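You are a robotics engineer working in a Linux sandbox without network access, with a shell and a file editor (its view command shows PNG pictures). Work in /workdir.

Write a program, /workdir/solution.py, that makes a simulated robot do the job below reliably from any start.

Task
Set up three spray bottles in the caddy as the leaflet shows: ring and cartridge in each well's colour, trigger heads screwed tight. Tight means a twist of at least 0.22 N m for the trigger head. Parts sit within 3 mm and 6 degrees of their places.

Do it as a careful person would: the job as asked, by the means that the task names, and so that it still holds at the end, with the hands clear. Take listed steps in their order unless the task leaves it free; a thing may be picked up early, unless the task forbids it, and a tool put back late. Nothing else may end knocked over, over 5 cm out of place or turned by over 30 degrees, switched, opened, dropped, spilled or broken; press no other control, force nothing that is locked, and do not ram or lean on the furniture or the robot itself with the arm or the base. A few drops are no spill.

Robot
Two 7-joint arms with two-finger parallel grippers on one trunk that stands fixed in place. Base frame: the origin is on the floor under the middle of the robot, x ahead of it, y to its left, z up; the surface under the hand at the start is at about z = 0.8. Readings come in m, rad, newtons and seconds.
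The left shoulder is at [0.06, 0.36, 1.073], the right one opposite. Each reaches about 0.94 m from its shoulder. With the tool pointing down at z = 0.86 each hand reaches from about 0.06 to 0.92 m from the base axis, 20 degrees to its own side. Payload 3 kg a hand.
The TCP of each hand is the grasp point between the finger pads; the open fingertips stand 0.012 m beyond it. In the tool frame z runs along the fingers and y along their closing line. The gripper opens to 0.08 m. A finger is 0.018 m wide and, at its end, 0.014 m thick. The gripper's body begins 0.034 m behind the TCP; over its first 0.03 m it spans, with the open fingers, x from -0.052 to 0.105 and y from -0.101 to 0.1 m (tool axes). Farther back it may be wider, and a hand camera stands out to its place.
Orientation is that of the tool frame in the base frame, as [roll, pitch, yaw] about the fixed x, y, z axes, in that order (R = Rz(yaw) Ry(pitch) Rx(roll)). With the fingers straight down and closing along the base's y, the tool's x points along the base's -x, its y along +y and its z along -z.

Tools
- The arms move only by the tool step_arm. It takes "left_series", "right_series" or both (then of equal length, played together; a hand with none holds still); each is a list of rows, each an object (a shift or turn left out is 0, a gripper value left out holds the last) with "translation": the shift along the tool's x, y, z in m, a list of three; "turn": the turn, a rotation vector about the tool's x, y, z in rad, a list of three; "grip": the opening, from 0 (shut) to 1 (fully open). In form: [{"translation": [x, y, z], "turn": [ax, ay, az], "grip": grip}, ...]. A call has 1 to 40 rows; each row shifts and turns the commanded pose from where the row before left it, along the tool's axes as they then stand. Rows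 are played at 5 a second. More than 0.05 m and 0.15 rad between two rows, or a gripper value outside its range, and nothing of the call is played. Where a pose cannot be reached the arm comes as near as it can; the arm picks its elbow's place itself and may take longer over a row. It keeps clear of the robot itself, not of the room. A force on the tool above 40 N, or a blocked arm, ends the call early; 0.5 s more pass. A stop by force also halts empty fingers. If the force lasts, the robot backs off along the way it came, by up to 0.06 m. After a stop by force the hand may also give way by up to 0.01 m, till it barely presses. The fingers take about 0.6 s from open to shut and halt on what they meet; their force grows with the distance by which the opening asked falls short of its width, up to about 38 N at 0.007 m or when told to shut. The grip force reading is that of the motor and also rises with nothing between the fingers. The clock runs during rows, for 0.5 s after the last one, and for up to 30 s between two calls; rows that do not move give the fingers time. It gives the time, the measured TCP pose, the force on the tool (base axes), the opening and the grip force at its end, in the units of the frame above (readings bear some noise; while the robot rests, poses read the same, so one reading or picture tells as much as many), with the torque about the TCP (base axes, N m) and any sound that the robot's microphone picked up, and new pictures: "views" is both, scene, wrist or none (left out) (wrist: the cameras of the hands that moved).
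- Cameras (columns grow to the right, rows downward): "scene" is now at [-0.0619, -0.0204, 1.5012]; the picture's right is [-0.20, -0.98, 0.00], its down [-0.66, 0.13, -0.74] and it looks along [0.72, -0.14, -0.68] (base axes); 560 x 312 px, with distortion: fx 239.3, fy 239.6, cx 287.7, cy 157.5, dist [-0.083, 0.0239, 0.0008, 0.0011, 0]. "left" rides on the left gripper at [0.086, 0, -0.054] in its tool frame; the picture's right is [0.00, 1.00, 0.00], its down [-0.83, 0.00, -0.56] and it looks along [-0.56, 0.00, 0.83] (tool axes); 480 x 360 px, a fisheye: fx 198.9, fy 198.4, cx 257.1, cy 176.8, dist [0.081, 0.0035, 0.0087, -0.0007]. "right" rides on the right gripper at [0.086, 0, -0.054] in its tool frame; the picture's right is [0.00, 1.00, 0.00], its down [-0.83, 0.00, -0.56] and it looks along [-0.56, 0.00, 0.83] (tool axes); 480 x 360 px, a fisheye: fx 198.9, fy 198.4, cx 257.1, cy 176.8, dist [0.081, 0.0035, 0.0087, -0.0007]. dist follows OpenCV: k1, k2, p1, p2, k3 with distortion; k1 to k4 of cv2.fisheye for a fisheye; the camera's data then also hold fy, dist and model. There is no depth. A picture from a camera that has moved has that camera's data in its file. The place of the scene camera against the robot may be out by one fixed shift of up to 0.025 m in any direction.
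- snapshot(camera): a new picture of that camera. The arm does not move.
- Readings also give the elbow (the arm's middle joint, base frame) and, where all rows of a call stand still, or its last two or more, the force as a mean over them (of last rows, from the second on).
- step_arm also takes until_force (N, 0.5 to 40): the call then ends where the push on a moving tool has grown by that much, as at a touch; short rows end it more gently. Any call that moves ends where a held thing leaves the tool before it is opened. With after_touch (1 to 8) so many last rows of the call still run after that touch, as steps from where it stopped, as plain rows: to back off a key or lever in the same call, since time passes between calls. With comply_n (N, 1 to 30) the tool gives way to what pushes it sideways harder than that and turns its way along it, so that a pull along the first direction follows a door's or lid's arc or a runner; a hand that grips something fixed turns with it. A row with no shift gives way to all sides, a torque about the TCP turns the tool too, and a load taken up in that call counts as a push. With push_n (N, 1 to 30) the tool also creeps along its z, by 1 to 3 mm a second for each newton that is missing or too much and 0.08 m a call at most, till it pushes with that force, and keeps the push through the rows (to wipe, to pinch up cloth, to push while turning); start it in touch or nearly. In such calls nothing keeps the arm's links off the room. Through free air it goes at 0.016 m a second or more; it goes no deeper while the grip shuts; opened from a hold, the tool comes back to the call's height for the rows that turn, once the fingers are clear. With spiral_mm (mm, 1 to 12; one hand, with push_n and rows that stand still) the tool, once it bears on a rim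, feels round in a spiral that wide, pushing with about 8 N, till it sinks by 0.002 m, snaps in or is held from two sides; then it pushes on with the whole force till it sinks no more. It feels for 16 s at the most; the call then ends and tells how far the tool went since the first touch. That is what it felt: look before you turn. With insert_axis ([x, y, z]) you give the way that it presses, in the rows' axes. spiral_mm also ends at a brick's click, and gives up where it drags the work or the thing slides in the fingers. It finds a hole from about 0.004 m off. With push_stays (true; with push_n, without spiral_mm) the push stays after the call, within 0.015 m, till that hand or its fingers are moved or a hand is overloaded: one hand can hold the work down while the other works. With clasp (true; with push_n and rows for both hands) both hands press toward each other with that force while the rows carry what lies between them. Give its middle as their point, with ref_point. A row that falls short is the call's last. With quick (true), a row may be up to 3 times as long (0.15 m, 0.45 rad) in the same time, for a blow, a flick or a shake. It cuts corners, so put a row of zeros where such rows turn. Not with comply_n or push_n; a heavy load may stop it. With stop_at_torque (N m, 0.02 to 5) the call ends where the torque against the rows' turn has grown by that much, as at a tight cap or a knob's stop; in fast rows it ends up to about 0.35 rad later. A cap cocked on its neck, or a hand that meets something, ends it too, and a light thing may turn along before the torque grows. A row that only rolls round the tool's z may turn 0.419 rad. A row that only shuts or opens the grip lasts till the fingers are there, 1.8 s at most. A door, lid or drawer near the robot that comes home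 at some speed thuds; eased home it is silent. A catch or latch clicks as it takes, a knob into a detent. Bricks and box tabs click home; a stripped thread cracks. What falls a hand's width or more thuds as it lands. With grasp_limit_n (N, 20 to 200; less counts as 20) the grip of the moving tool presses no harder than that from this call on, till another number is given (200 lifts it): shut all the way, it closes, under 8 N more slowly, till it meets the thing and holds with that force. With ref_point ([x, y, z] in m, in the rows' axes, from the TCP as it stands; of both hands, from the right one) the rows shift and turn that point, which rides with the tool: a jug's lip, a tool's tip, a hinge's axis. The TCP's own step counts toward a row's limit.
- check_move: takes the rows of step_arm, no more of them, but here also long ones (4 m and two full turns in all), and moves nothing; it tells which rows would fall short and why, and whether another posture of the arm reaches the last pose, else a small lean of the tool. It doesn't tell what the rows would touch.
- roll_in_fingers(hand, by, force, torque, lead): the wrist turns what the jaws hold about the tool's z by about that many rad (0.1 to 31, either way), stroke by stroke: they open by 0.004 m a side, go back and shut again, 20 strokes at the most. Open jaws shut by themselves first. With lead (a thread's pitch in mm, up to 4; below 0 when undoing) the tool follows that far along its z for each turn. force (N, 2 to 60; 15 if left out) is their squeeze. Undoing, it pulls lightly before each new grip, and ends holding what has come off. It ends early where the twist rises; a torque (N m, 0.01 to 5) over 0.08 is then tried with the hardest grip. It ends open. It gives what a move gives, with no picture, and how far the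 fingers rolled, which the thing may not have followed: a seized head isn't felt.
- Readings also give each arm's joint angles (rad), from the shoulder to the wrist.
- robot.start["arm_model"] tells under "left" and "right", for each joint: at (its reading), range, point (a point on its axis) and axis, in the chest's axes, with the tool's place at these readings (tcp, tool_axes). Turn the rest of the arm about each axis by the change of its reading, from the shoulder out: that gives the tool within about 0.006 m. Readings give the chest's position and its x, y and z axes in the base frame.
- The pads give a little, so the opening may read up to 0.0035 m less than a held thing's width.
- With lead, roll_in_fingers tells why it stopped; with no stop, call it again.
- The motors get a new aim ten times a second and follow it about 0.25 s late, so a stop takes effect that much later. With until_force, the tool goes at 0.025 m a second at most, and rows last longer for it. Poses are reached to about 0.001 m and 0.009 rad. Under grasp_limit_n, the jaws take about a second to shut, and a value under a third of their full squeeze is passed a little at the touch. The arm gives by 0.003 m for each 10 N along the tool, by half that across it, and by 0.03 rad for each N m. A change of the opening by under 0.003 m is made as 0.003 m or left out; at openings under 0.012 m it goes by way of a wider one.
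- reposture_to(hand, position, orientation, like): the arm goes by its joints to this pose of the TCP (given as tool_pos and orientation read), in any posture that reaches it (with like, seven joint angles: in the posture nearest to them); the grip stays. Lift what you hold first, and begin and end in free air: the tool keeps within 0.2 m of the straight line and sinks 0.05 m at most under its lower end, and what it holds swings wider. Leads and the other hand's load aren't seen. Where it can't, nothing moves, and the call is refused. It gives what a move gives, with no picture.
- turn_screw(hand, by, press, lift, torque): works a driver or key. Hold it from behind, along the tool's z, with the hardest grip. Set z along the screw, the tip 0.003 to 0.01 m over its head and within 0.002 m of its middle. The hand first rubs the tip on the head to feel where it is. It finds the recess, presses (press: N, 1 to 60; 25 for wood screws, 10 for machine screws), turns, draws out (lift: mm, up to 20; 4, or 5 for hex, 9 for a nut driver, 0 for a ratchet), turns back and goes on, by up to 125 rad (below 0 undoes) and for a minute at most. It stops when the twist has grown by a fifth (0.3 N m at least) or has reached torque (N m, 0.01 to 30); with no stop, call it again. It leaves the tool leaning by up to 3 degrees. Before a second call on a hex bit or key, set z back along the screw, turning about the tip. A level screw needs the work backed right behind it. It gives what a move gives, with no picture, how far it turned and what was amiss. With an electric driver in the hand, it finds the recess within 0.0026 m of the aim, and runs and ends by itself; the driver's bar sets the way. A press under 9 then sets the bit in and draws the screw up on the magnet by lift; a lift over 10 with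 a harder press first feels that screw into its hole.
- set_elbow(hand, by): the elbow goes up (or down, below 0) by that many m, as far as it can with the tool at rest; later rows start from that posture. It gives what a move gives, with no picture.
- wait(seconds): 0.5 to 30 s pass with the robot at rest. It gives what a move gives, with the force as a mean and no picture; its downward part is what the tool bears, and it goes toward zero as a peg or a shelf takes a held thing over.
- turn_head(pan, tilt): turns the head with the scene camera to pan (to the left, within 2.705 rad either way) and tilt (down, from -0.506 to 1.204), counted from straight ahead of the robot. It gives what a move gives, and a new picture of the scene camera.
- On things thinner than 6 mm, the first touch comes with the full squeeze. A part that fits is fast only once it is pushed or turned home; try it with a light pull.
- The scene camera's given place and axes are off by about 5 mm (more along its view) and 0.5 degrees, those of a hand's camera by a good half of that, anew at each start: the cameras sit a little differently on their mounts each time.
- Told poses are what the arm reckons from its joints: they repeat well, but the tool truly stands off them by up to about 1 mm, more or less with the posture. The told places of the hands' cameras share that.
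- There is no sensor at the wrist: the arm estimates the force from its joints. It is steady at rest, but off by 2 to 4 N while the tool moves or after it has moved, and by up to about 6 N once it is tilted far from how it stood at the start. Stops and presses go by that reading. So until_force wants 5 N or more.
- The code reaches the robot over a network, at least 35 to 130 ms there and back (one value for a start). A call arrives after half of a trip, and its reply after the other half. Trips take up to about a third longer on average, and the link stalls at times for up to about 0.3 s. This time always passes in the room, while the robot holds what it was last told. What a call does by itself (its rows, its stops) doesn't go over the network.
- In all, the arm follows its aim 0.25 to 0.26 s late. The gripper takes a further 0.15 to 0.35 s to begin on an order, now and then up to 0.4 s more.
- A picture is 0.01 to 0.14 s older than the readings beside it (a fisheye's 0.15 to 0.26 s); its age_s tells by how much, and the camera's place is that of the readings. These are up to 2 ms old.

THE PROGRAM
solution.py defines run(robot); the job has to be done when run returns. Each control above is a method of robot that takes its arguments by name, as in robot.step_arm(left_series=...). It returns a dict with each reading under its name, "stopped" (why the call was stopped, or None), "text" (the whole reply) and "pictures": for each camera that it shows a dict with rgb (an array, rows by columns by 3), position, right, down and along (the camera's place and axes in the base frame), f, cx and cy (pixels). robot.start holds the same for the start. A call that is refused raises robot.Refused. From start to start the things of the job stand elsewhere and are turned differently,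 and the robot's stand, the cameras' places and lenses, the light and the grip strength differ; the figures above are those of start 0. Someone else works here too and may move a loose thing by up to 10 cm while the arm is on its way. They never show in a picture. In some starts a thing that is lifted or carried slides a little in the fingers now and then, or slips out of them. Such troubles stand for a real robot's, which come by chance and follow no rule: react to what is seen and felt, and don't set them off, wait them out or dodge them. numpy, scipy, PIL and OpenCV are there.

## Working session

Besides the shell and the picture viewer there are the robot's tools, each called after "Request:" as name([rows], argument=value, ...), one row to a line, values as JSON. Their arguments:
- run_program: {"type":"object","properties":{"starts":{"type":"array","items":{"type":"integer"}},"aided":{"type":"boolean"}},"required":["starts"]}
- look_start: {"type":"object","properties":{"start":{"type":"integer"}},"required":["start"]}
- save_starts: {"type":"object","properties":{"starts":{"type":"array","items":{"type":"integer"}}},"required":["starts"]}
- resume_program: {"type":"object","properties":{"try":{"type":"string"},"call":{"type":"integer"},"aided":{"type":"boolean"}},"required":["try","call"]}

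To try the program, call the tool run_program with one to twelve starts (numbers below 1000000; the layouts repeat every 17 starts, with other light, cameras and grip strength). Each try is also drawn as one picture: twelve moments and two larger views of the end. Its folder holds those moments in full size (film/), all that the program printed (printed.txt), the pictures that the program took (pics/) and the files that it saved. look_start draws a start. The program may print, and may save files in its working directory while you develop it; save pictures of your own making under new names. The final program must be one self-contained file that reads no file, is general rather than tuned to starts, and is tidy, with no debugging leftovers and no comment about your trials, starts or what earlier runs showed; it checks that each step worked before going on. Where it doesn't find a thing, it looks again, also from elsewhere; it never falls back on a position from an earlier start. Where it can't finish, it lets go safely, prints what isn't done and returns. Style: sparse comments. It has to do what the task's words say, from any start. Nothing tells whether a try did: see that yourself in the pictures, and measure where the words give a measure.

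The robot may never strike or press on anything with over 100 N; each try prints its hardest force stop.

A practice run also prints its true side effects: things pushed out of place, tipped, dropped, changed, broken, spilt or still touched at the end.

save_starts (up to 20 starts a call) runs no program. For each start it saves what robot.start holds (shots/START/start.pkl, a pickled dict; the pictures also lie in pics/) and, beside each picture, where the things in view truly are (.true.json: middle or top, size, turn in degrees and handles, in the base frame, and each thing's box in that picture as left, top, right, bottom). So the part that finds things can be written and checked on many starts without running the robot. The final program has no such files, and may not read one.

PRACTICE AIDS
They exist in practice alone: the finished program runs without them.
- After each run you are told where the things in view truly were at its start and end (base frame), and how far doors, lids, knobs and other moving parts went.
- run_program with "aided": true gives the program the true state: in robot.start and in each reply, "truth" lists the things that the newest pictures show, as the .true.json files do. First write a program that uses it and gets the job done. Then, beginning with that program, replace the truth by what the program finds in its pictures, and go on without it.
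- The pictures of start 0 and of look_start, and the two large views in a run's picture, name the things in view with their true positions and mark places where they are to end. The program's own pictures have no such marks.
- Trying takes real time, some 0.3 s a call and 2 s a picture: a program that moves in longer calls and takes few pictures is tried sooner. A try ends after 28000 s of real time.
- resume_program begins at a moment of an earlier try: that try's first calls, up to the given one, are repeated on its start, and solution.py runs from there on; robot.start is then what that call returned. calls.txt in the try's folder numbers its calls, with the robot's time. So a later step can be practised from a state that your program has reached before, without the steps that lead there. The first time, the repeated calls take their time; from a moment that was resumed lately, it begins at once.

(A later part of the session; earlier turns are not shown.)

```bash
cd /workdir; cat src/e_plan.py
```

```text
# ---------------------------------------------------------------- ways to hold a part

HOVER = 70 * MM
CROWN, LIFT = 149 * MM, 127 * MM  # where a standing head is held, and how far it is lifted to clear its post
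SAG = {"bottle": 22 * MM, "ring": 8 * MM, "cartridge": 12 * MM, "head": 40 * MM}  # a part may hang lower than reckoned
SPINS = {"bottle": 4, "ring": 24, "cartridge": 24, "head": 1}


class Holds:
    """Tool poses in a part's frame, before and after the jaws have centred the part.

    The hand comes to an exact hold along its own z, to a rough one from straight above.
    """

    def __init__(self, T, shut, width, opening, cost, rough):
        self.T, self.shut, self.width, self.opening, self.cost, self.rough = T, shut, width, opening, cost, rough


def exact_holds(name, rows):
    """From rows of spin, height, tilt, flip, how far the TCP stays back, width, opening and cost."""
    spin, height, tilt, flip, back, width, opening, cost = np.transpose(rows)
    T = turn(Z, spin * DEG) @ shift(Z, height * MM) @ turn(Y, tilt * DEG + np.pi) @ turn(Z, flip * np.pi)
    T = T @ shift(-Z, back * MM)
    fits = hand_gaps(SHAPES[name].skin, T, opening * MM, HOVER) > 1.4 * MM
    return Holds(T[fits], T[fits], width[fits] * MM, opening[fits] * MM, cost[fits], False)


def lean_cost(tilt):
    """Leaning back puts the camera below the part, from where it sees little of the well."""
    return abs(tilt) / 25 + max(-45 - tilt, 0) / 15


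def ring_height(tilt):
    return 2 + 12 * np.cos(tilt * DEG) + 9 * abs(np.sin(tilt * DEG))


HOLDS = {
    "bottle": exact_holds("bottle", [
        (0, height, tilt, 0, 0, 49, 66, lean_cost(tilt) + cost) for tilt in range(-135, 136, 15)
        for height, cost in ((85.5, 2), (82.5, 0), (77, -0.2), (62, 0), (40, 0), (18, 1))]),
    "ring": exact_holds("red ring", [
        (0, ring_height(tilt) + more, tilt, 0, 0, 44, 58, abs(tilt) / 15 + more)
        for tilt in range(-45, 46, 15) for more in (0, 2.5)]),
    "cartridge": exact_holds("red cartridge", [
        (0, 47.5, tilt, 0, back, 28, 42, lean_cost(tilt) + back / 2) for tilt in range(-90, 91, 15) for back in (0, 6)]
        + [(0, 25, tilt, 0, 0, 20.5, 38, 3 + lean_cost(tilt) / 2) for tilt in range(-135, 136, 15)]),
    # The camera rides on the shroud's side, from where it sees the tube's end and the post.
    "head": exact_holds("head", [
        (spin, 102.5, tilt, 0, back, 36, 45, abs(spin % 180 - 90) / 12 + cost + back / 2)
        for spin in (60, 75, 90, 105, 120, 240, 255, 270, 285, 300) for back in (0, 4)
        for tilt, cost in ((87, 1), (85, 0), (82.5, 2), (80, 6), (74, 12))]),
    "lying head": exact_holds("head", [
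        (spin, 102.5, tilt, flip, back, 36, 45, abs(spin % 180 - 90) / 12 + abs(tilt - 100) / 20 + back / 2)
        for spin in (60, 75, 90, 105, 120, 240, 255, 270, 285, 300) for tilt in range(45, 150, 10)
        for flip in (0, 1) for back in (0, 5)]),
    "standing head": exact_holds("head", [
        (0, CROWN / MM, tilt, flip, 0, 21, 44, 10 * flip + abs(tilt)) for flip in (0, 1) for tilt in (0, -13, 13)]),
}
# How a part in a well is made fast: pressed down with the fingertips or, if it is a head, held to be screwed.
FASTENINGS = {"bottle": exact_holds("bottle", [(0, 130, 0, 0, 0, 14, 14, 0)]),
              "ring": exact_holds("red ring", [(0, 28, 0, 0, 0, 33, 33, 0)]),
              "cartridge": exact_holds("red cartridge", [(0, 63, 0, 0, 0, 6, 6, 0)]),
              "head": exact_holds("head", [(0, CROWN / MM, 0, flip, 0, 21, 44, flip) for flip in (0, 1)])}
# Where else a part can be pinched: the ends of the line on which the TCP may lie, the turn of the closing line,
# width, depth of the pads, spins, and how far the closing jaws may draw the part along.
ENDWISE = turn(X, np.pi / 2)
PINCHES = {
    "bottle": [((0, 0, 15), (0, 0, 84), pose(), 49, 9, 4, 10),
               ((0, 0, 100), (0, 0, 110), pose(), 27.6, 9, 360, 10)],
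    "ring": [((0, 0, 5), (0, 0, 5), pose(), 44, 13, 360, 15),
             ((0, 18.2, 6), (0, 18.2, 6), pose(), 7.4, 12, 360, 33)],
    "cartridge": [((0, 0, 47.5), (0, 0, 47.5), pose(), 28, 8, 360, 8),
                  ((0, 0, 10), (0, 0, 34), pose(), 20.5, 8, 360, 20),
                  ((0, 0, 24.3), (0, 0, 24.3), ENDWISE, 48.6, 8, 1, 12)],
    "head": [((0, 0, 10), (0, 0, 84), pose(), 4, 6, 360, 3),
             ((0, 0, 103), (0, 0, 105), pose(), 36, 8, 360, 12),
             ((17, 0, 124.3), (12.5, 0, 124.3), ENDWISE, 59, 12, 1, 8),
             ((-13, 0, 124.3), (-12, 0, 124.3), ENDWISE, 59, 12, 1, 8),
             ((55, 0, 146.2), (49, 0, 146.2), ENDWISE, 12, 9, 1, 6)],
}


def pinched(pinch, genes):
    """Rough holds at a pinch, from rows of numbers between 0 and 1."""
    worst, best, closing, width, depth, spins, draw = pinch
    spin, place, tilt, flip, roll, aside, back, play = genes.T
    roll, play, line = (roll - 0.5) * 60 * DEG, 6 + 10 * play, np.subtract(worst, best)
    aside = (2 * aside - 1) * abs(2 * aside - 1) * np.minimum((80 - width - play) / 2, draw)
    back = back * (depth - width / 2 * abs(np.sin(roll)))
    T = turn(Z, np.floor(spin * spins) * 2 * np.pi / spins) @ shift(best + np.outer(place, line), MM)
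    T = T @ closing @ turn(Y, 2 * np.pi * tilt) @ turn(Z, np.round(flip) * np.pi)
    cost = abs(roll) / (8 * DEG) + abs(aside) / 5 + back / 6 + place * np.linalg.norm(line) / 25
    return Holds(T @ turn(X, roll) @ shift(Y, aside * MM) @ shift(-Z, back * MM), T @ shift(-Z, back * MM),
                 np.full(len(T), width * MM), (width + play + 2 * abs(aside)) * MM, cost, True)


def rough_holds(arms, world, body, thorough=True):
    """Searches for holds that keep clear of everything around the body."""
    def pressed(holds):
        """The cost of the closing jaws drawing the body against something."""
        gaps = world.load_gaps(carry(body.T @ holds.T @ inv(holds.shut), outline))[1]
        return 4 * np.maximum(touching - gaps, 0) / MM

    def merit(pinch, genes):
        holds = pinched(pinch, genes)
        T = body.T @ holds.T
        floors, zones = world.room_gaps(T, holds.opening)
        spare = np.max([arm.spare_reach(T) for arm in arms], 0)
        downward = -0.1 * T[:, 2, 2] - 0.04
        gaps = np.array([touchy(floors), zones, touchy(spare - 2 * MM), downward, *np.ones((2, len(T)))])
        live = np.flatnonzero(gaps.min(0) > -25 * MM)
        gaps[-2, live] = touchy(hand_gaps(skin, T[live], holds.opening[live], far=4 * MM))
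        live = np.flatnonzero(gaps.min(0) > -25 * MM)
        gaps[-1, live] = hand_gaps(world.points, T[live], holds.opening[live])
        live, merits = np.flatnonzero(gaps.min(0) > -25 * MM), 1e6 * gaps.min(0)
        if len(live):
            cost = holds.cost[live] + pressed(pinched(pinch, genes[live]))
            merits[live] = -snug(gaps[:, live], -np.inf).sum(0) - cost
        return merits

    def touchy(gaps):
        return np.interp(gaps, MM * np.array([-99, 1.5, 4]), MM * np.array([-300, 1.5, 14]))

    random, skin, outline, found, top = np.random.default_rng(0), body.skin, body.shape.skin[::3], [], -np.inf
    touching = min(world.load_gaps(skin[None])[1, 0], 0)
    for attempt in range(4):
        for pinch, flip in itertools.product(PINCHES[body.kind], (0.0, 1.0)):
            genes = random.random((1200, 8))
            for spread in (0.15, 0.12, 0.07, 0.04) * (1 + bool(attempt)) + (0.02, 0):
                genes[:, 3] = flip
                merits = merit(pinch, genes)
                best = genes[np.argsort(-merits)[:12]]
                changes = spread * random.normal(size=(10, *best.shape)) * (0.3, 1, 0.3, 0, 2, 2, 2, 2)
                genes = np.vstack([best, *(best + changes)])
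                genes[:, 4:], genes[:, 1] = np.clip(genes[:, 4:], 0, 1), np.clip(genes[:, 1], 0, 1)
            holds, top = pinched(pinch, best[::2]), max(top, merits.max())
            fits = hand_gaps(skin, body.T @ holds.T, holds.opening) > 0.8 * MM
            columns = holds.T, holds.shut, holds.width, holds.opening, holds.cost + pressed(holds)
            found.append([column[fits] for column in columns])
        if top > -12 or not thorough:
            break
    return Holds(*(np.concatenate(column) for column in zip(*found)), True)


def standing(body):
    return body.kind == "head" and lean(body.T) < 30 * DEG


def holds_for(body, goal):
    if standing(body):
        return HOLDS["standing head"]
    return HOLDS["lying head" if body.kind == "head" and goal.kind == "mat" else body.kind]


# ---------------------------------------------------------------- planning

def spun(poses, count):
    return (np.array(poses)[:, None] @ turn(Z, np.arange(count) * 2 * np.pi / count)).reshape(-1, 4, 4)


def alike_poses(body):
    """The poses that look the same as the body's; round parts start with their y axis level."""
    T = body.T
    if SPINS[body.kind] > 4 and lean(T) > 3 * DEG:
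        T = T @ turn(Z, heading(T[2, :3]))
    return spun([T, T @ RING_FLIP] if body.kind == "ring" and lean(T) > 60 * DEG else [T], SPINS[body.kind])


def tight(gaps, least):
    """The cost of small gaps; infinite below the least."""
    return np.where(gaps > least, (np.maximum(13 * MM - gaps, 0) / (4 * MM)) ** 2, np.inf)


def snug(gaps, least):
    """The same for the hand beside a thing, where the last millimetres count most."""
    return tight(gaps, least) + 1.5 * np.maximum(4 - gaps / MM, 0) ** 2


def reach(arm, world, poses, holds, base, hover=None, most=120):
    """Costs and postures for the part in each pose (rows) with each hold (columns).

    With a hover, the part is in the hand and comes down from where that shifts it to.
    """
    rise = 0 if hover is None else hover[2, 3]
    cost = np.array(np.broadcast_to(base, (len(poses), len(holds.T))), float)
    postures = np.zeros(cost.shape + (7,))
    p, h = np.nonzero(np.isfinite(cost))
    T, total = poses[p] @ (holds.shut if rise else holds.T)[h], cost[p, h]

    def keep(chosen):
        nonlocal p, h, T, total
        p, h, T, total = p[chosen], h[chosen], T[chosen], total[chosen]
        return len(p)

    def best(count):
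        order = np.argsort(total + 3 * np.random.default_rng(0).random(len(p)))
        return keep(order[np.isfinite(total[order])][:count])

    cost[:] = np.inf
    total += np.where(T[:, 2, 2] < 0.2, tight(arm.spare_reach(T), 0), np.inf)
    if not best(30 * most):
        return cost, postures
    floors, zones = world.room_gaps(T, holds.opening[h])
    total += np.where(floors > 1 * MM, tight(zones, 1 * MM), np.inf)
    if not best(8 * most):
        return cost, postures
    gaps = hand_gaps(world.points, T, holds.opening[h], 0 if holds.rough else HOVER)
    for share in (0.3, 0.6, 1) if rise else ():
        tilted = np.flatnonzero((gaps > 1 * MM) & (T[:, 2, 2] > -0.999))
        above = shift(Z, share * rise) @ T[tilted]
        gaps[tilted] = np.minimum(gaps[tilted], hand_gaps(world.points, above, holds.width[h[tilted]]))
    total += snug(gaps, -0.5 * MM if holds.rough else 2.5 * MM)
    if not best(most):
        return cost, postures
    q, strain = arm.solve(T)
    gaps, ends = world.arm_gaps(arm, q), [shift(Z, HOVER) @ T if holds.rough else T @ shift(-Z, HOVER)]
    for end in ends + ([shift(Z, rise) @ T, hover @ T] if rise else []):
        there, error = arm.inverse(end, q, 6)
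        gaps = np.minimum(gaps, np.where(error < 1 * MM, world.arm_gaps(arm, there), -1))
    across = np.maximum(-np.sign(arm.shoulder[1]) * T[:, 1, 3] - 0.1, 0)
    cost[p, h], postures[p, h] = total + strain + tight(gaps, 0) + 30 * across, q
    return cost, postures


class Goal:
    """Poses at which a part may be put, and their costs. It enters the place at `mouth` above them.

    Before that, the hand looks from a little higher, and from `beside` them.
    """

    def __init__(self, kind, poses, mouth, cost=0.0, beside=(0, 0, 0)):
        self.kind, self.poses, self.cost = kind, np.array(poses), np.zeros(len(poses)) + cost
        self.mouth, self.hover, self.drop = mouth, pose(beside + (mouth + 28 * MM) * Z), 0.0

    def variants(self):
        """The goal, then the same from its other side, or a little above the mat for fingers below the part."""
        yield self
        if self.kind == "well" and self.hover[0, 3]:
            goal = copy.copy(self)
            goal.hover, goal.cost = pose(self.hover[:3, 3] * (-1, -1, 1)), self.cost + 3
            yield goal
        for drop in (4 * MM, 8 * MM) if self.kind == "mat" else ():
            goal = copy.copy(self)
            goal.poses, goal.drop, goal.cost = shift(Z, drop) @ self.poses, drop, self.cost + drop / MM
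            yield goal


class Plan:
    def __init__(self, body, cost, arm, holds, h, pick, q_pick, goal, g, q_place):
        self.body, self.cost, self.arm, self.pick, self.q_pick, self.rough = body, cost, arm, pick, q_pick, holds.rough
        self.goal, self.place, self.q_place = goal, goal.poses[g], q_place
        self.hold, self.shut, self.width, self.opening = holds.T[h], holds.shut[h], holds.width[h], holds.opening[h]

    def least_gap(self, world):
        """On the hand's way to the part, and on its way out with it."""
        T, load = self.pick @ self.hold, carry(inv(self.shut), self.body.shape.skin)
        return min(way_out(self.arm, world, T, self.opening, part=self.body.skin)[1],
                   way_out(self.arm, world, T, self.width, load)[1])


def first(plans):
    return next(filter(None, plans), None)


def cheapest(plans):
    return min(filter(None, plans), key=lambda plan: plan.cost, default=None)


def plan_move(arms, world, body, goal, holds=None):
    """The best way for one arm to take the body straight to the goal, or None."""
    if not goal or not len(goal.poses):
        return None
    holds, plans = holds or holds_for(body, goal), []
    poses = body.T[None] if holds.rough else alike_poses(body)
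    tools = poses[:, None] @ holds.T
    base = holds.cost + sum(15 * (np.linalg.norm(tools - failed, axis=(2, 3)) < 0.5) for failed in body.failed)
    for arm in arms if len(holds.T) else ():
        pick, q_pick = reach(arm, world, poses, holds, base, shift(Z, LIFT) if standing(body) else None)
        place, q_place = reach(arm, world, goal.poses, holds, pick.min(0) + goal.cost[:, None], goal.hover)
        for h in np.flatnonzero(np.isfinite(place.min(0))):
            p, g = pick[:, h].argmin(), place[:, h].argmin()
            plans.append(Plan(body, place[g, h], arm, holds, h, poses[p], q_pick[p, h], goal, g, q_place[g, h]))
    checked = []
    for plan in sorted(plans, key=lambda plan: plan.cost):
        if len(checked) == 8 or checked and cheapest(checked).cost <= plan.cost:
            break
        gap = FAR if standing(body) or holds is FASTENINGS[body.kind] else plan.least_gap(world)
        plan.cost += 6 * max(2.5 - gap / MM, 0) if gap > -1.5 * MM else np.inf
        checked.append(plan)
    return cheapest(plan for plan in checked if plan.cost < np.inf)


def onward(arms, world, body, stops, goal):
    """The cost of taking the body from each of the stops on to the goal."""
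    holds, count, costs = holds_for(body.at(stops[0]), goal), SPINS[body.kind], []
    for arm in arms:
        place = reach(arm, world, goal.poses, holds, holds.cost + goal.cost[:, None], goal.hover)[0].min(0)
        pick = reach(arm, world, spun(stops, count), holds, place, most=300)[0]
        costs.append(pick.reshape(len(stops), -1).min(1))
    return np.min(costs, 0)


def free_spots(board, points, count):
    """Places on the mat with the most room around them."""
    spots = carry(board.T, block(np.arange(-0.11, 0.1, 0.02), np.arange(-0.33, 0.34, 0.02), [0]))
    room = np.minimum(cKDTree(points[:, :2]).query(spots[:, :2])[0], 0.11)
    merit = room - 0.05 * np.linalg.norm(spots[:, :2] - board.T[:2, 3] + (0.1, 0), axis=1)
    chosen = []
    for _ in range(count):
        chosen.append(spots[merit.argmax()] * (1, 1, 0))
        merit[np.linalg.norm(spots[:, :2] - chosen[-1][:2], axis=1) < 0.05] = -np.inf
    return chosen


def layby(arms, board, world, later, body, goal, avoid):
    """A goal of places on the mat from which the body can go on to the given goal in the later world."""
    attitudes = [] if body.kind == "head" else resting(body.name, 0, MAT, (0, 30, 60) if body.kind == "bottle" else [0])
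    if body.kind in LYING and lean(body.T) > 60 * DEG:
        lying = resting(body.name, LYING[body.kind], MAT, range(0, 360, 20))
        attitudes += [T for T in lying if body.kind != "head" or T[2, 1] * body.T[2, 1] >= 0]
    taken = np.vstack([world.points, later.points, avoid])
    stops = np.array([pose(spot) @ T for spot in free_spots(board, taken, 8) for T in attitudes])
    skins = carry(stops, body.shape.skin[::3])
    room = cKDTree(taken).query(skins, distance_upper_bound=FAR)[0].min(1)
    inside = (abs(carry(inv(board.T), skins)[..., :2]) < (0.152, 0.385)).mean((1, 2)) > 0.97
    stops, room = stops[(room > 14 * MM) & inside], room[(room > 14 * MM) & inside]
    if not len(stops):
        return None
    cost = np.minimum(onward(arms, later, body, stops, goal), 60) + 3 * (lean(stops) > 0.1) + tight(room / 2, 0)
    return Goal("mat", spun(stops, SPINS[body.kind]), SAG[body.kind] + 10 * MM, np.repeat(cost, SPINS[body.kind]))


def way_out(arm, world, T, opening, load=None, part=None):
    """Poses through which the hand gets from T into the open, and the least gap on the way.

    It carries the load, or its open fingers pass the part.
    """
    def gaps_at(steps):
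        poses = shift(steps.reshape(-1, 3), 1) @ T
        gaps = np.minimum(world.gaps(poses, opening), arm.spare_reach(poses) + 5 * MM)
        if part is not None:
            gaps = np.minimum(gaps, hand_gaps(part, poses, opening, far=FAR) + 3 * MM)
        if load is not None:
            loaded = world.load_gaps(carry(poses, load))
            gone = np.linalg.norm(steps.reshape(-1, 3), axis=1)
            touch = np.clip(2.5 * MM - loaded[:, :1], 0, [0 * gone + FAR, np.interp(gone, (0, 0.07), (4 * MM, 1 * MM))])
            gaps = np.minimum(gaps, np.min(loaded + touch, 0))
        return gaps.reshape(steps.shape[:2])

    def risk(gaps):
        return np.exp(-np.minimum(gaps, 8 * MM) / (1.5 * MM))

    def best_of(paths):
        steps = np.hstack([paths, paths[:, -1:] + np.outer(range(1, 16), 8 * MM * Z)])
        gaps, last = gaps_at(steps), paths.shape[1] - 1
        high = np.where(steps[..., 2] > min(50 * MM, paths[0, -1, 2] - MM), gaps, -1)[:, last:]
        ends = last + np.where(high.max(1) > 18 * MM, (high > 18 * MM).argmax(1), high.argmax(1))
        gaps = np.where(np.arange(gaps.shape[1]) <= ends[:, None], np.minimum(gaps, 8 * MM), 8 * MM)
        risks = risk(gaps).sum(1)
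        risks[:2] *= (0.5, 0.7) if load is None else (0.7, 0.5)
        best = risks.argmin()
        stops = [*bends(paths[best]), steps[best, ends[best]]][:None if ends[best] > last else -1]
        return [pose(step) @ T for step in stops], gaps[best].min()

    shares = np.linspace(0, 1, 19)[:, None]
    plain = np.array([-HOVER * T[:3, 2], HOVER * Z])[:, None] * shares
    way, gap = best_of(plain)
    if gap > 2.4 * MM or gaps_at(np.zeros((1, 1, 3))) < gap + 0.2 * MM:
        return way, gap
    steep = MM * lathe((6, 55), (14, 55), (35, 55), sides=8)[:, None] * shares
    fans = [MM * lathe((54, rise), sides=36)[:, None] * shares for rise in (8, 30)]
    return best_of(np.vstack([plain, steep, *(winding(fan, risk(gaps_at(fan))) for fan in fans)]))


def winding(fan, risks):
    """The safest paths of several lengths outward through a fan of rays; they may cross from ray to ray."""
    rays, rings = risks.shape
    totals, paths, found = np.zeros(rays), fan.copy(), []
    for k in range(1, rings):
        across = np.linalg.norm(fan[:, None, k] - fan[:, k], axis=2) / np.linalg.norm(fan[0, 1])
        options = np.where(across < 1.5, totals + across * (0.01 + 0.3 * risks[:, k, None]), np.inf)
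        totals, paths = options.min(1) + risks[:, k], paths[options.argmin(1)]
        paths[:, k:] = fan[:, k, None]
        if k % 3 == 0:
            found.append(paths[np.argsort(totals + 3 * risks[:, k])[:6:2]])
    return np.vstack(found)


def bends(path):
    """The points at which the path changes its direction, and its end."""
    path = path[np.r_[True, np.diff(path, axis=0).any(1)]]
    legs = unit(np.diff(path, axis=0))
    return path[1:][np.r_[np.sum(legs[1:] * legs[:-1], 1) < 0.999, True]]


def route(arm, world, begin, end, opening, load):
    """Postures through which the arm gets from one posture to another, raised no farther than needed."""
    def ways():
        low = [(level, 0, count) for level in (0, 0.96, 1, 1.035, 1.07, 1.105, 1.14) for count in (2, 4)]
        for level, back, count in low[::4 if load is None else 1] + [(1.22, 0, 2), (1.14, 0.12, 2), (1.25, 0.15, 2)]:
            q = np.linspace(begin, end, count)
            T = arm.forward(q)[0]
            raised = T.copy()
            raised[:, :3, 3] = np.linspace(*np.maximum(T[[0, -1], :3, 3], (-1, -1, level)), count) - back * X
            vias = arm.inverse(raised, q, 10, 0)[0]
            yield [begin, *vias[np.linalg.norm(raised - T, axis=(1, 2)) > 10 * MM], end]

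    tried = []
    for stops in ways():
        q = np.vstack([np.linspace(a, b, int(abs(b - a).max() / 0.04) + 2) for a, b in zip(stops, stops[1:])])
        T = arm.forward(q)[0]
        gaps = np.minimum(world.gaps(T, opening), world.arm_gaps(arm, q) + 10 * MM)
        gaps = gaps if load is None else np.minimum(gaps, world.load_gaps(carry(T, load)).min(0))
        wanted = np.minimum(*(gaps[k] + 0.15 * np.linalg.norm(T[:, :2, 3] - T[k, :2, 3], axis=1) for k in (0, -1)))
        spare = np.min(gaps - np.minimum(wanted - 0.2 * abs(wanted), 22 * MM))
        if load is not None:  # what is carried stays over the counter
            x = carry(world.back @ T, load.mean(0)[None])[:, 0, 0]
            spare = min(spare, max(x.min() - min(x[0], x[-1], FLOORS[0, 0, 0] + 40 * MM) + 15 * MM, -5 * MM))
        if spare >= 0:
            return stops[1:]
        tried.append((spare, stops[1:]))
    enough = max(max(spare for spare, _ in tried) - 1.5 * MM, -12 * MM)
    return first(stops for spare, stops in tried if spare > enough)
```

```bash
cd /workdir; cat src/f_rig.py src/g_scene.py src/h_eyes.py
```

```text
# ---------------------------------------------------------------- the robot

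class Trouble(Exception):
    """A step did not go as planned."""


def rows_between(begin, end, step, angle=0.12):
    way, spin = end[:3, 3] - begin[:3, 3], rotvec(begin[:3, :3].T @ end[:3, :3])
    n = int(max(np.linalg.norm(way) / step, np.linalg.norm(spin) / angle)) + 1
    axes = [begin[:3, :3] @ Rotation.from_rotvec(spin * k / n).as_matrix() for k in range(n)]
    return [{"translation": (way @ R / n).tolist(), "turn": (spin / n).tolist()} for R in axes]


def apart(a, b):
    """Distance and angle between two poses."""
    return np.linalg.norm(a[:3, 3] - b[:3, 3]), np.linalg.norm(rotvec(a[:3, :3].T @ b[:3, :3]))


def within(a, b, distance, angle):
    return bool(np.all(np.array(apart(a, b)) < (distance, angle)))


class Rig:
    """The robot's controls and its latest readings."""
    SPAN = 80 * MM

    def __init__(self, robot):
        self.robot, self.now = robot, robot.start
        self.arms = [Arm(side, robot.start) for side in ("right", "left")]
        self.seats = {arm: inv(self.tool(arm)) @ camera_pose(robot.start["pictures"][arm.side]) for arm in self.arms}

    def read(self, arm, name):
        return np.array(self.now[f"{arm.side}_{name}"])

    def tool(self, arm):
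        return pose(self.read(arm, "tool_pos"), Rotation.from_euler("xyz", self.read(arm, "orientation")).as_matrix())

    def joints(self, arm):
        return self.read(arm, "joint angles")

    def width(self, arm):
        return float(self.read(arm, "gripper_width"))

    def play(self, arm, rows, **options):
        """Plays the rows; tells why they were stopped, if they were."""
        for k in range(0, len(rows), 40):
            self.now = self.robot.step_arm(**{arm.side + "_series": rows[k:k + 40]}, **options)
            if self.now["stopped"]:
                return self.now["stopped"]
        return None

    def slide(self, arm, poses, steps=40 * MM, **options):
        """Moves the tool straight from pose to pose, in rows as long as the steps."""
        legs = zip([self.tool(arm), *poses], poses, np.broadcast_to(steps, len(poses)))
        return self.play(arm, [row for leg in legs for row in rows_between(*leg)], **options)

    def grip(self, arm, opening):
        if abs(self.width(arm) - opening) > 2 * MM:
            self.play(arm, [{"grip": float(opening / self.SPAN)}])

    def shut(self, arm):
        """Shuts the fingers, again if a jolt has halted them."""
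        if all(self.play(arm, [{"grip": 0.0}]) for _ in range(3)):
            raise Trouble(f"the {arm.side} fingers cannot shut")

    def swing(self, arm, q, T=None):
        """Goes straight through joint space to the posture, whose exact pose may be given."""
        begin = self.joints(arm)
        goal, length = arm.forward(q[None])[0][0] if T is None else T, abs(q - begin).max()
        if length < 1.8 and self.reposture(arm, q, goal):
            stopped = self.now["stopped"]
        elif length < 0.4:
            stopped = self.slide(arm, [*arm.forward(np.linspace(begin, q, 5)[1:-1])[0], goal], until_force=15)
            stopped = stopped or not within(self.tool(arm), goal, 8 * MM, 3 * DEG) and "it falls short"
        else:
            self.swing(arm, (begin + q) / 2)
            return self.swing(arm, q, T)
        if stopped:
            raise Trouble(f"the {arm.side} arm did not get there ({stopped})")

    def reposture(self, arm, q, T):
        try:
            self.now = self.robot.reposture_to(hand=arm.side, position=T[:3, 3].tolist(), like=q.tolist(),
                                               orientation=Rotation.from_matrix(T[:3, :3]).as_euler("xyz").tolist())
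        except self.robot.Refused:
            return False
        return True

    def pause(self, seconds):
        self.now = self.robot.wait(seconds=seconds)

    def look(self, arm):
        self.pause(0.5)
        picture = self.robot.snapshot(camera=arm.side)["pictures"][arm.side]
        return View(picture, self.tool(arm), self.width(arm), self.seats[arm], arm.mount)


# ---------------------------------------------------------------- what is where

NAMES = ["bottle"] * 3 + ["head"] * 3 + [f"{colour} {kind}" for kind in ("ring", "cartridge") for colour in COLOURS]
SEAT = {"bottle": 4 * MM, "ring": 86.4 * MM, "cartridge": 70.2 * MM, "head": 9 * MM}
MOUTH = {"bottle": 37 * MM, "ring": 30 * MM, "cartridge": 32 * MM, "head": 105 * MM, "post": 110.5 * MM}
THREAD_TURN, THREAD_TRAVEL = 619 * DEG, 5 * MM  # of a head, from the first touch till it is tight
CARTRIDGE_DROP = 14 * MM
LEAFLET_SIDE = [(-0.25, 0.25), (0.4, 1), (-1, 0.26)]


class Well:
    """A well of the caddy, its colour, and the parts that sit in it."""

    def __init__(self, caddy, place, colour):
        self.caddy, self.place, self.colour, self.parts = caddy, place, colour, {}
        self.unsure = False  # the top part has yet to be pressed home or screwed tight
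        self.turn_left = 0.0  # the least that its head has yet to be turned

    def seat(self, kind):
        T = self.caddy.T @ pose(self.place * (MM, MM, 0) + SEAT["bottle"] * Z)
        if "bottle" in self.parts:
            T[:3, 3] = self.parts["bottle"].T[:3, 3]
        return T if kind == "bottle" else T @ shift(Z, SEAT[kind]) @ turn(Z, np.pi * (kind == "head"))

    @property
    def top(self):
        return list(self.parts.values())[-1] if self.parts else None

    def put(self, body, unsure):
        self.parts[body.kind], self.unsure = body, unsure

    def name(self, kind):
        return f"{self.colour} {kind}" if kind in ("ring", "cartridge") else kind


class Scene:
    def __init__(self, board, caddy):
        self.board, self.caddy = board, caddy
        self.fixed, self.loose, self.wells, self.zones = [caddy], [], [], [LEAFLET_SIDE]
        self.give = 0.0  # of the margin round the low things behind the board, for a part that lies among them

    def seated(self):
        return [part for well in self.wells for part in well.parts.values()]

    def bodies(self, *but):
        return [body for body in self.fixed + self.seated() + self.loose if body not in but]

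    def missing(self):
        names = list(NAMES)
        for body in self.seated() + self.loose:
            names.remove(body.name)
        return names

    def stage(self):
        """The kind of part whose turn it is, or None when all are in."""
        return next((kind for kind in PARTS if any(kind not in well.parts for well in self.wells)), None)

    def move_caddy(self, T):
        change = T @ inv(self.caddy.T)
        for body in [self.caddy] + self.seated():
            body.T = change @ body.T

    def world(self, *but):
        return World(self.board, self.bodies(*but), self.zones, self.give)

    def later(self, body):
        """The world as it will be when it is the body's turn."""
        if body.kind == self.stage():
            return self.world(body)
        stage = PARTS.index(body.kind)
        filled = [Body(well.name(kind), well.seat(kind)) for well in self.wells for kind in PARTS[:stage]]
        waiting = [other for other in self.loose if other is not body and PARTS.index(other.kind) >= stage]
        return World(self.board, self.fixed + filled + waiting, self.zones, self.give)

    def free_posts(self):
        """The poses of a head in each of the posts that hold none."""
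        poses = [self.board.T @ pose(post * MM + 4 * MM * Z) for post in POSTS]
        return [T for T in poses if all(apart(T, body.T)[0] > 30 * MM for body in filter(standing, self.loose))]

    def post_goal(self, arms, world):
        """The free posts from which a head can then be taken from above, or None."""
        poses, holds = spun(self.free_posts(), 24), HOLDS["standing head"]
        cost = np.min([reach(arm, world, poses, holds, holds.cost, shift(Z, LIFT), 240)[0].min(1) for arm in arms], 0)
        return Goal("post", poses, MOUTH["post"], cost, -40 * MM * self.board.T[:3, 0]) if cost.min() < np.inf else None

    def goal_for(self, arms, world, body):
        """Where the body has to go next. A lying head is stood in a post first, so that it ends facing the labels."""
        wells = [well for well in self.wells if well.name(body.kind) == body.name and body.kind not in well.parts]
        if body.kind != "head":
            poses = [well.seat(body.kind) @ shift(Z, CARTRIDGE_DROP * (body.kind == "cartridge")) for well in wells]
            return Goal("well", spun(poses, SPINS[body.kind]), MOUTH[body.kind])
        unscrewed = shift(Z, THREAD_TRAVEL) @ turn(Z, THREAD_TURN)
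        poses = spun([well.seat("head") @ unscrewed for well in wells], 24)
        cost = [0.02 * abs(well.place[1]) + 60 * bool(turned) for well in wells for turned in range(24)]
        goal = Goal("well", poses, MOUTH["head"], cost, 50 * MM * self.board.T[:3, 0])
        return goal if standing(body) else self.post_goal(arms, world) or goal

    def layby_for(self, arms, body, avoid=()):
        later = self.later(body)
        others = np.vstack([np.empty((0, 3)), *avoid])
        return layby(arms, self.board, self.world(body), later, body, self.goal_for(arms, later, body), others)

    def well_at(self, T):
        return min(self.wells, key=lambda well: np.linalg.norm((well.seat("bottle") - T)[:2, 3]))


# ---------------------------------------------------------------- getting about and looking

# Board frame: where the hands look from (x, y, height over the mat, yaw in degrees).
SURVEY = {"right": ((0.02, 0, 0.25, 180), (0, -0.22, 0.25, 90), (-0.05, 0, 0.25, 0), (-0.03, -0.3, 0.25, 0),
                    (0, -0.27, 0.25, -90)),
          "left": ((-0.07, 0.36, 0.3, 90), (0.02, 0.3, 0.3, 180), (-0.12, 0.42, 0.3, 0), (-0.08, 0.08, 0.25, -20),
                   (-0.02, 0.2, 0.27, -90))}
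SEATED = np.array([2 * MM, 2 * MM, 0.1 * MM, 0.05 * DEG, 0.05 * DEG, 0.1 * DEG])


class Scout:
    """Moves the hands clear of what is known, and keeps the scene up to date."""

    def __init__(self, robot):
        self.rig = Rig(robot)
        self.arms = self.rig.arms
        self.scene, self.askew = None, itertools.cycle((0, 0, -35, 35))
        self.plan = self.grip = None  # the plan under way, and the pose of its part in the tool frame

    def held(self):
        return [] if self.grip is None else [self.plan.body]

    def load(self, arm, swings=(0,)):
        """Points of what the arm carries, in the tool frame, swung about the pads by each of the angles."""
        if self.grip is not None and arm is self.plan.arm:
            grips = turn(Y, DEG * np.array(swings)) @ self.grip
            return carry(grips, self.plan.body.shape.skin[::len(swings)]).reshape(-1, 3)
        return None

    def go(self, arm, T, q):
        begin, stops = self.rig.joints(arm), [q]
        if self.scene:
            load = self.load(arm, (0, -20, 20, -45, 45) if self.rig.width(arm) < 6 * MM else (0, -2, 2))
            stops = route(arm, self.scene.world(), begin, q, self.rig.width(arm), load)
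        if not stops:
            raise Trouble(f"there is no clear way for the {arm.side} arm")
        for via in stops[:-1]:
            self.rig.swing(arm, via)
        self.rig.swing(arm, q, T)

    def park(self, arm):
        if not within(self.rig.tool(arm), arm.parked, 20 * MM, 0.2):
            self.go(arm, arm.parked, arm.parked_joints)

    def travel(self, arm, T, near):
        """Takes the tool to the pose, in a posture near the given one, with the other arm out of the way."""
        for other in self.arms:
            if other is not arm:
                self.park(other)
        q, error = arm.inverse(T[None], near[None], 15, 0)
        if error[0] > 3 * MM:
            raise Trouble(f"the {arm.side} arm does not reach the place")
        self.go(arm, T, q[0])

    def view_from(self, arms, place, yaw):
        """Looks down from the place, higher or leaning where it has to. Gives a list of one view or none."""
        for higher, tilt, arm in itertools.product((0, 0.07), (0, 12, 24, 36), arms):
            sideways = unit(np.cross(place - arm.shoulder, Z))
            T = pose(place + higher * Z) @ turn(sideways, tilt * DEG) @ turn(Z, yaw) @ DOWN
            q, strain = arm.solve(T[None])
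            if not np.isfinite(strain[0]) or arm.spare_reach(T[None])[0] < 10 * MM:
                continue
            if self.scene:
                world = self.scene.world()
                if min(world.gaps(T[None], Rig.SPAN)[0], world.arm_gaps(arm, q)[0]) < 15 * MM:
                    continue
            self.travel(arm, T, q[0])
            return [self.rig.look(arm)]
        return []

    def views_around(self, point):
        arms = sorted(self.arms, key=lambda arm: abs(arm.shoulder[1] - point[1]))
        return [view for yaw in np.array((-90, 0, 90, 180)) * DEG for view in self.view_from(
            arms, np.r_[point[:2] - 0.04 * np.array([np.cos(yaw), np.sin(yaw)]), MAT + 0.21], yaw)]

    def views_all_over(self):
        board, askew = self.scene.board.T, next(self.askew)
        arms = sorted(self.arms, key=lambda arm: self.rig.tool(arm)[0, 3], reverse=True)
        return [view for arm in arms for *place, yaw in SURVEY[arm.side] for view in self.view_from(
            [arm], carry(board, np.array(place)), heading(board[:3, 0]) + (yaw + askew) * DEG)]

    def find_caddy(self):
        for arm in self.arms:
            self.rig.slide(arm, [shift(Z, max(1.18 - self.rig.tool(arm)[2, 3], 0)) @ self.rig.tool(arm)])
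        for y in (-0.18, 0.05, -0.35):
            caddy, views = Body("caddy", pose((0.6, y, MAT))), self.view_from(self.arms, np.array([0.58, y, 1.22]), 0)
            if views and locate(caddy, views, yaws=range(-90, 90, 4), anew=True):
                return caddy
        raise Trouble("the caddy is not to be seen")

    def survey(self):
        """Finds the caddy, the board, the leaflet and the parts, and corrects the cameras' mounts."""
        caddy = self.find_caddy()
        board = Body("board", pose(caddy.T[:3, 3] + 35 * MM * X))
        scene = self.scene = Scene(board, caddy)
        views = self.views_all_over()
        pads = [pad_view(own) for arm in self.arms if (own := [view for view in views if view.mount is arm.mount])]
        fit([caddy, board], views, FLAT, pad_views=pads)
        if not (locate(caddy, views) and locate(board, views, [caddy], range(-8, 9, 2))):
            raise Trouble("the caddy and its board are not seen well enough")
        fit([caddy, board], views, FLAT, FINE, pad_views=pads)
        for view in views:
            view.mask()
        colours = read_labels(caddy, nearest_views(caddy, views))
        if not colours:
            raise Trouble("the labels of the wells cannot be read")
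        scene.wells = [Well(caddy, place, colour) for place, colour in zip(WELLS, colours)]
        leaflet = locate_leaflet(board, [view for view in views if view.mount is self.arms[1].mount])
        if leaflet.score > 0.45:
            scene.fixed, scene.zones = [caddy, leaflet], []
        self.find_parts(views)

    def find_parts(self, views, around=None):
        """Searches the views for the missing parts, and takes a closer look at doubtful places."""
        def sift(near):
            found, guesses = search(scene.missing(), views, [scene.board] + scene.bodies(), scene.board, near)
            scene.loose += found
            return guesses

        scene, visited = self.scene, []
        guesses = sift(around) if scene.missing() else []
        for place in scene.free_posts() if scene.stage() == "head" else ():
            scene.loose += self.upright_head(place, views)
        for guess in guesses if around is None else ():
            if (len(visited) < 4 and guess.name in scene.missing()
                    and all(np.linalg.norm(guess.centre - point) > 0.1 for point in visited)):
                visited.append(guess.centre)
                views = views + self.views_around(guess.centre)
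                sift(guess.centre)

    def review(self, around=None):
        """Looks again around a point, or all over, and brings the scene up to date."""
        scene = self.scene
        views = self.views_all_over() if around is None else self.views_around(around)

        def in_sight(body, reach):
            return nearest_views(body, views) and (around is None or np.linalg.norm((body.centre - around)[:2]) < reach)

        caddy, board = scene.caddy.at(scene.caddy.T), scene.board.at(scene.board.T)
        if in_sight(caddy, 0.25):
            if not locate(caddy, views, scene.bodies(scene.caddy)):
                raise Trouble("the caddy is not to be seen")
            scene.move_caddy(caddy.T)
        if locate(board, views, scene.bodies(), ()):
            scene.board.T = board.T
        for body in [body for body in scene.loose if in_sight(body, 0.17)]:
            settle(body, views, [scene.board] + scene.bodies(body))
            polish(body, views, [scene.board] + scene.bodies(body))
            if body.score < body.shape.enough:
                scene.loose.remove(body)
        for well in scene.wells:
            if in_sight(Body("bottle", well.seat("bottle")), 0.17):
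                self.check_well(well, views)
        self.find_parts(views, around)

    def follow_caddy(self, arm):
        """Finds the caddy again with the hand that holds a part."""
        caddy, views = self.scene.caddy.at(self.scene.caddy.T), [self.rig.look(arm)]
        for yaw in (0, 180, 90, None):
            if locate(caddy, views, self.scene.bodies(self.scene.caddy)):
                self.scene.move_caddy(caddy.T)
                return
            if yaw is not None:
                views += self.view_from([arm], caddy.T[:3, 3] + 0.34 * Z, yaw * DEG)

    def upright_head(self, place, views):
        """A missing head that the views show upright at the place, in a list of one or none."""
        if "head" not in self.scene.missing():
            return []
        others = [self.scene.board] + self.scene.bodies()
        guesses = [Body("head", T) for T in spun([place], 36)]
        near = nearest_views(guesses[0], views)
        guesses.sort(key=lambda guess: -support(guess, near, others, 2))
        for guess in guesses[:3]:
            settle(guess, views, others)
        head = max(guesses, key=lambda guess: guess.score)
        return [head] if head.score > 0.4 and standing(head) and apart(head.T, place)[0] < 25 * MM else []

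    def sighted(self, body, views, slack, whole=None):
        """A copy of the body, which may be part of a whole, fitted to the views from where it was."""
        others = [other for other in [self.scene.board] + self.scene.bodies() if other not in (body, whole)]
        others += [held.at(views[0].tool @ self.grip) for held in self.held()]
        seen = body.at(body.T)
        fit([seen], views, slack, COARSE, others)
        seen.score = support(seen, views, others)
        return seen

    def track(self, body, views, slack=FLAT, share=1.0):
        """The body's corrected pose, or None if the views do not show it."""
        seen = self.sighted(body, views, slack)
        return seen.T if seen.score > share * body.shape.enough else None

    def sits(self, body, views):
        """Whether the views show the part on its seat."""
        def tones(view, tone, *profile):
            uv = view.project(carry(body.T, MM * lathe(*profile)))[:, None]
            return sample(view.tones[..., :4], uv)[:, 0, CHANNEL[tone]] * sample(view.valid, uv)[:, 0]

        if body.kind == "ring":
            return any(np.percentile(tones(view, body.name.split()[0], (19.5, 10)), 70) > 0.25 for view in views)
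        if body.kind == "cartridge":  # a dark hole in a light flange
            return any(tones(view, "white", (0, 47), (1.5, 47), (3, 47)).min()
                       < 0.55 * np.percentile(tones(view, "white", (9.5, 48.8)), 20) for view in views)
        T = self.track(body, views, SEATED if body.kind == "bottle" else FLAT, 0.8) if views else None
        return T is not None and apart(T, body.T)[0] < 4 * MM

    def check_well(self, well, views):
        """Takes the well's top part off the record if it is not there, and puts a missing one on it that is."""
        if "head" in well.parts and well.unsure:
            del well.parts["head"]
            well.unsure = False
        if self.scene.stage() == "head" and "head" not in well.parts:
            for head in self.upright_head(shift(Z, THREAD_TRAVEL) @ well.seat("head"), views):
                well.put(head, True)
        if "head" in well.parts:
            return
        if well.top and not self.sits(well.top, nearest_views(well.top, views)):
            del well.parts[well.top.kind]
            well.unsure = False
        kind = PARTS[len(well.parts)]
        body = Body(well.name(kind), well.seat(kind))
        if kind != "head" and body.name in self.scene.missing() and self.sits(body, nearest_views(body, views)):
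            well.put(body, True)
```

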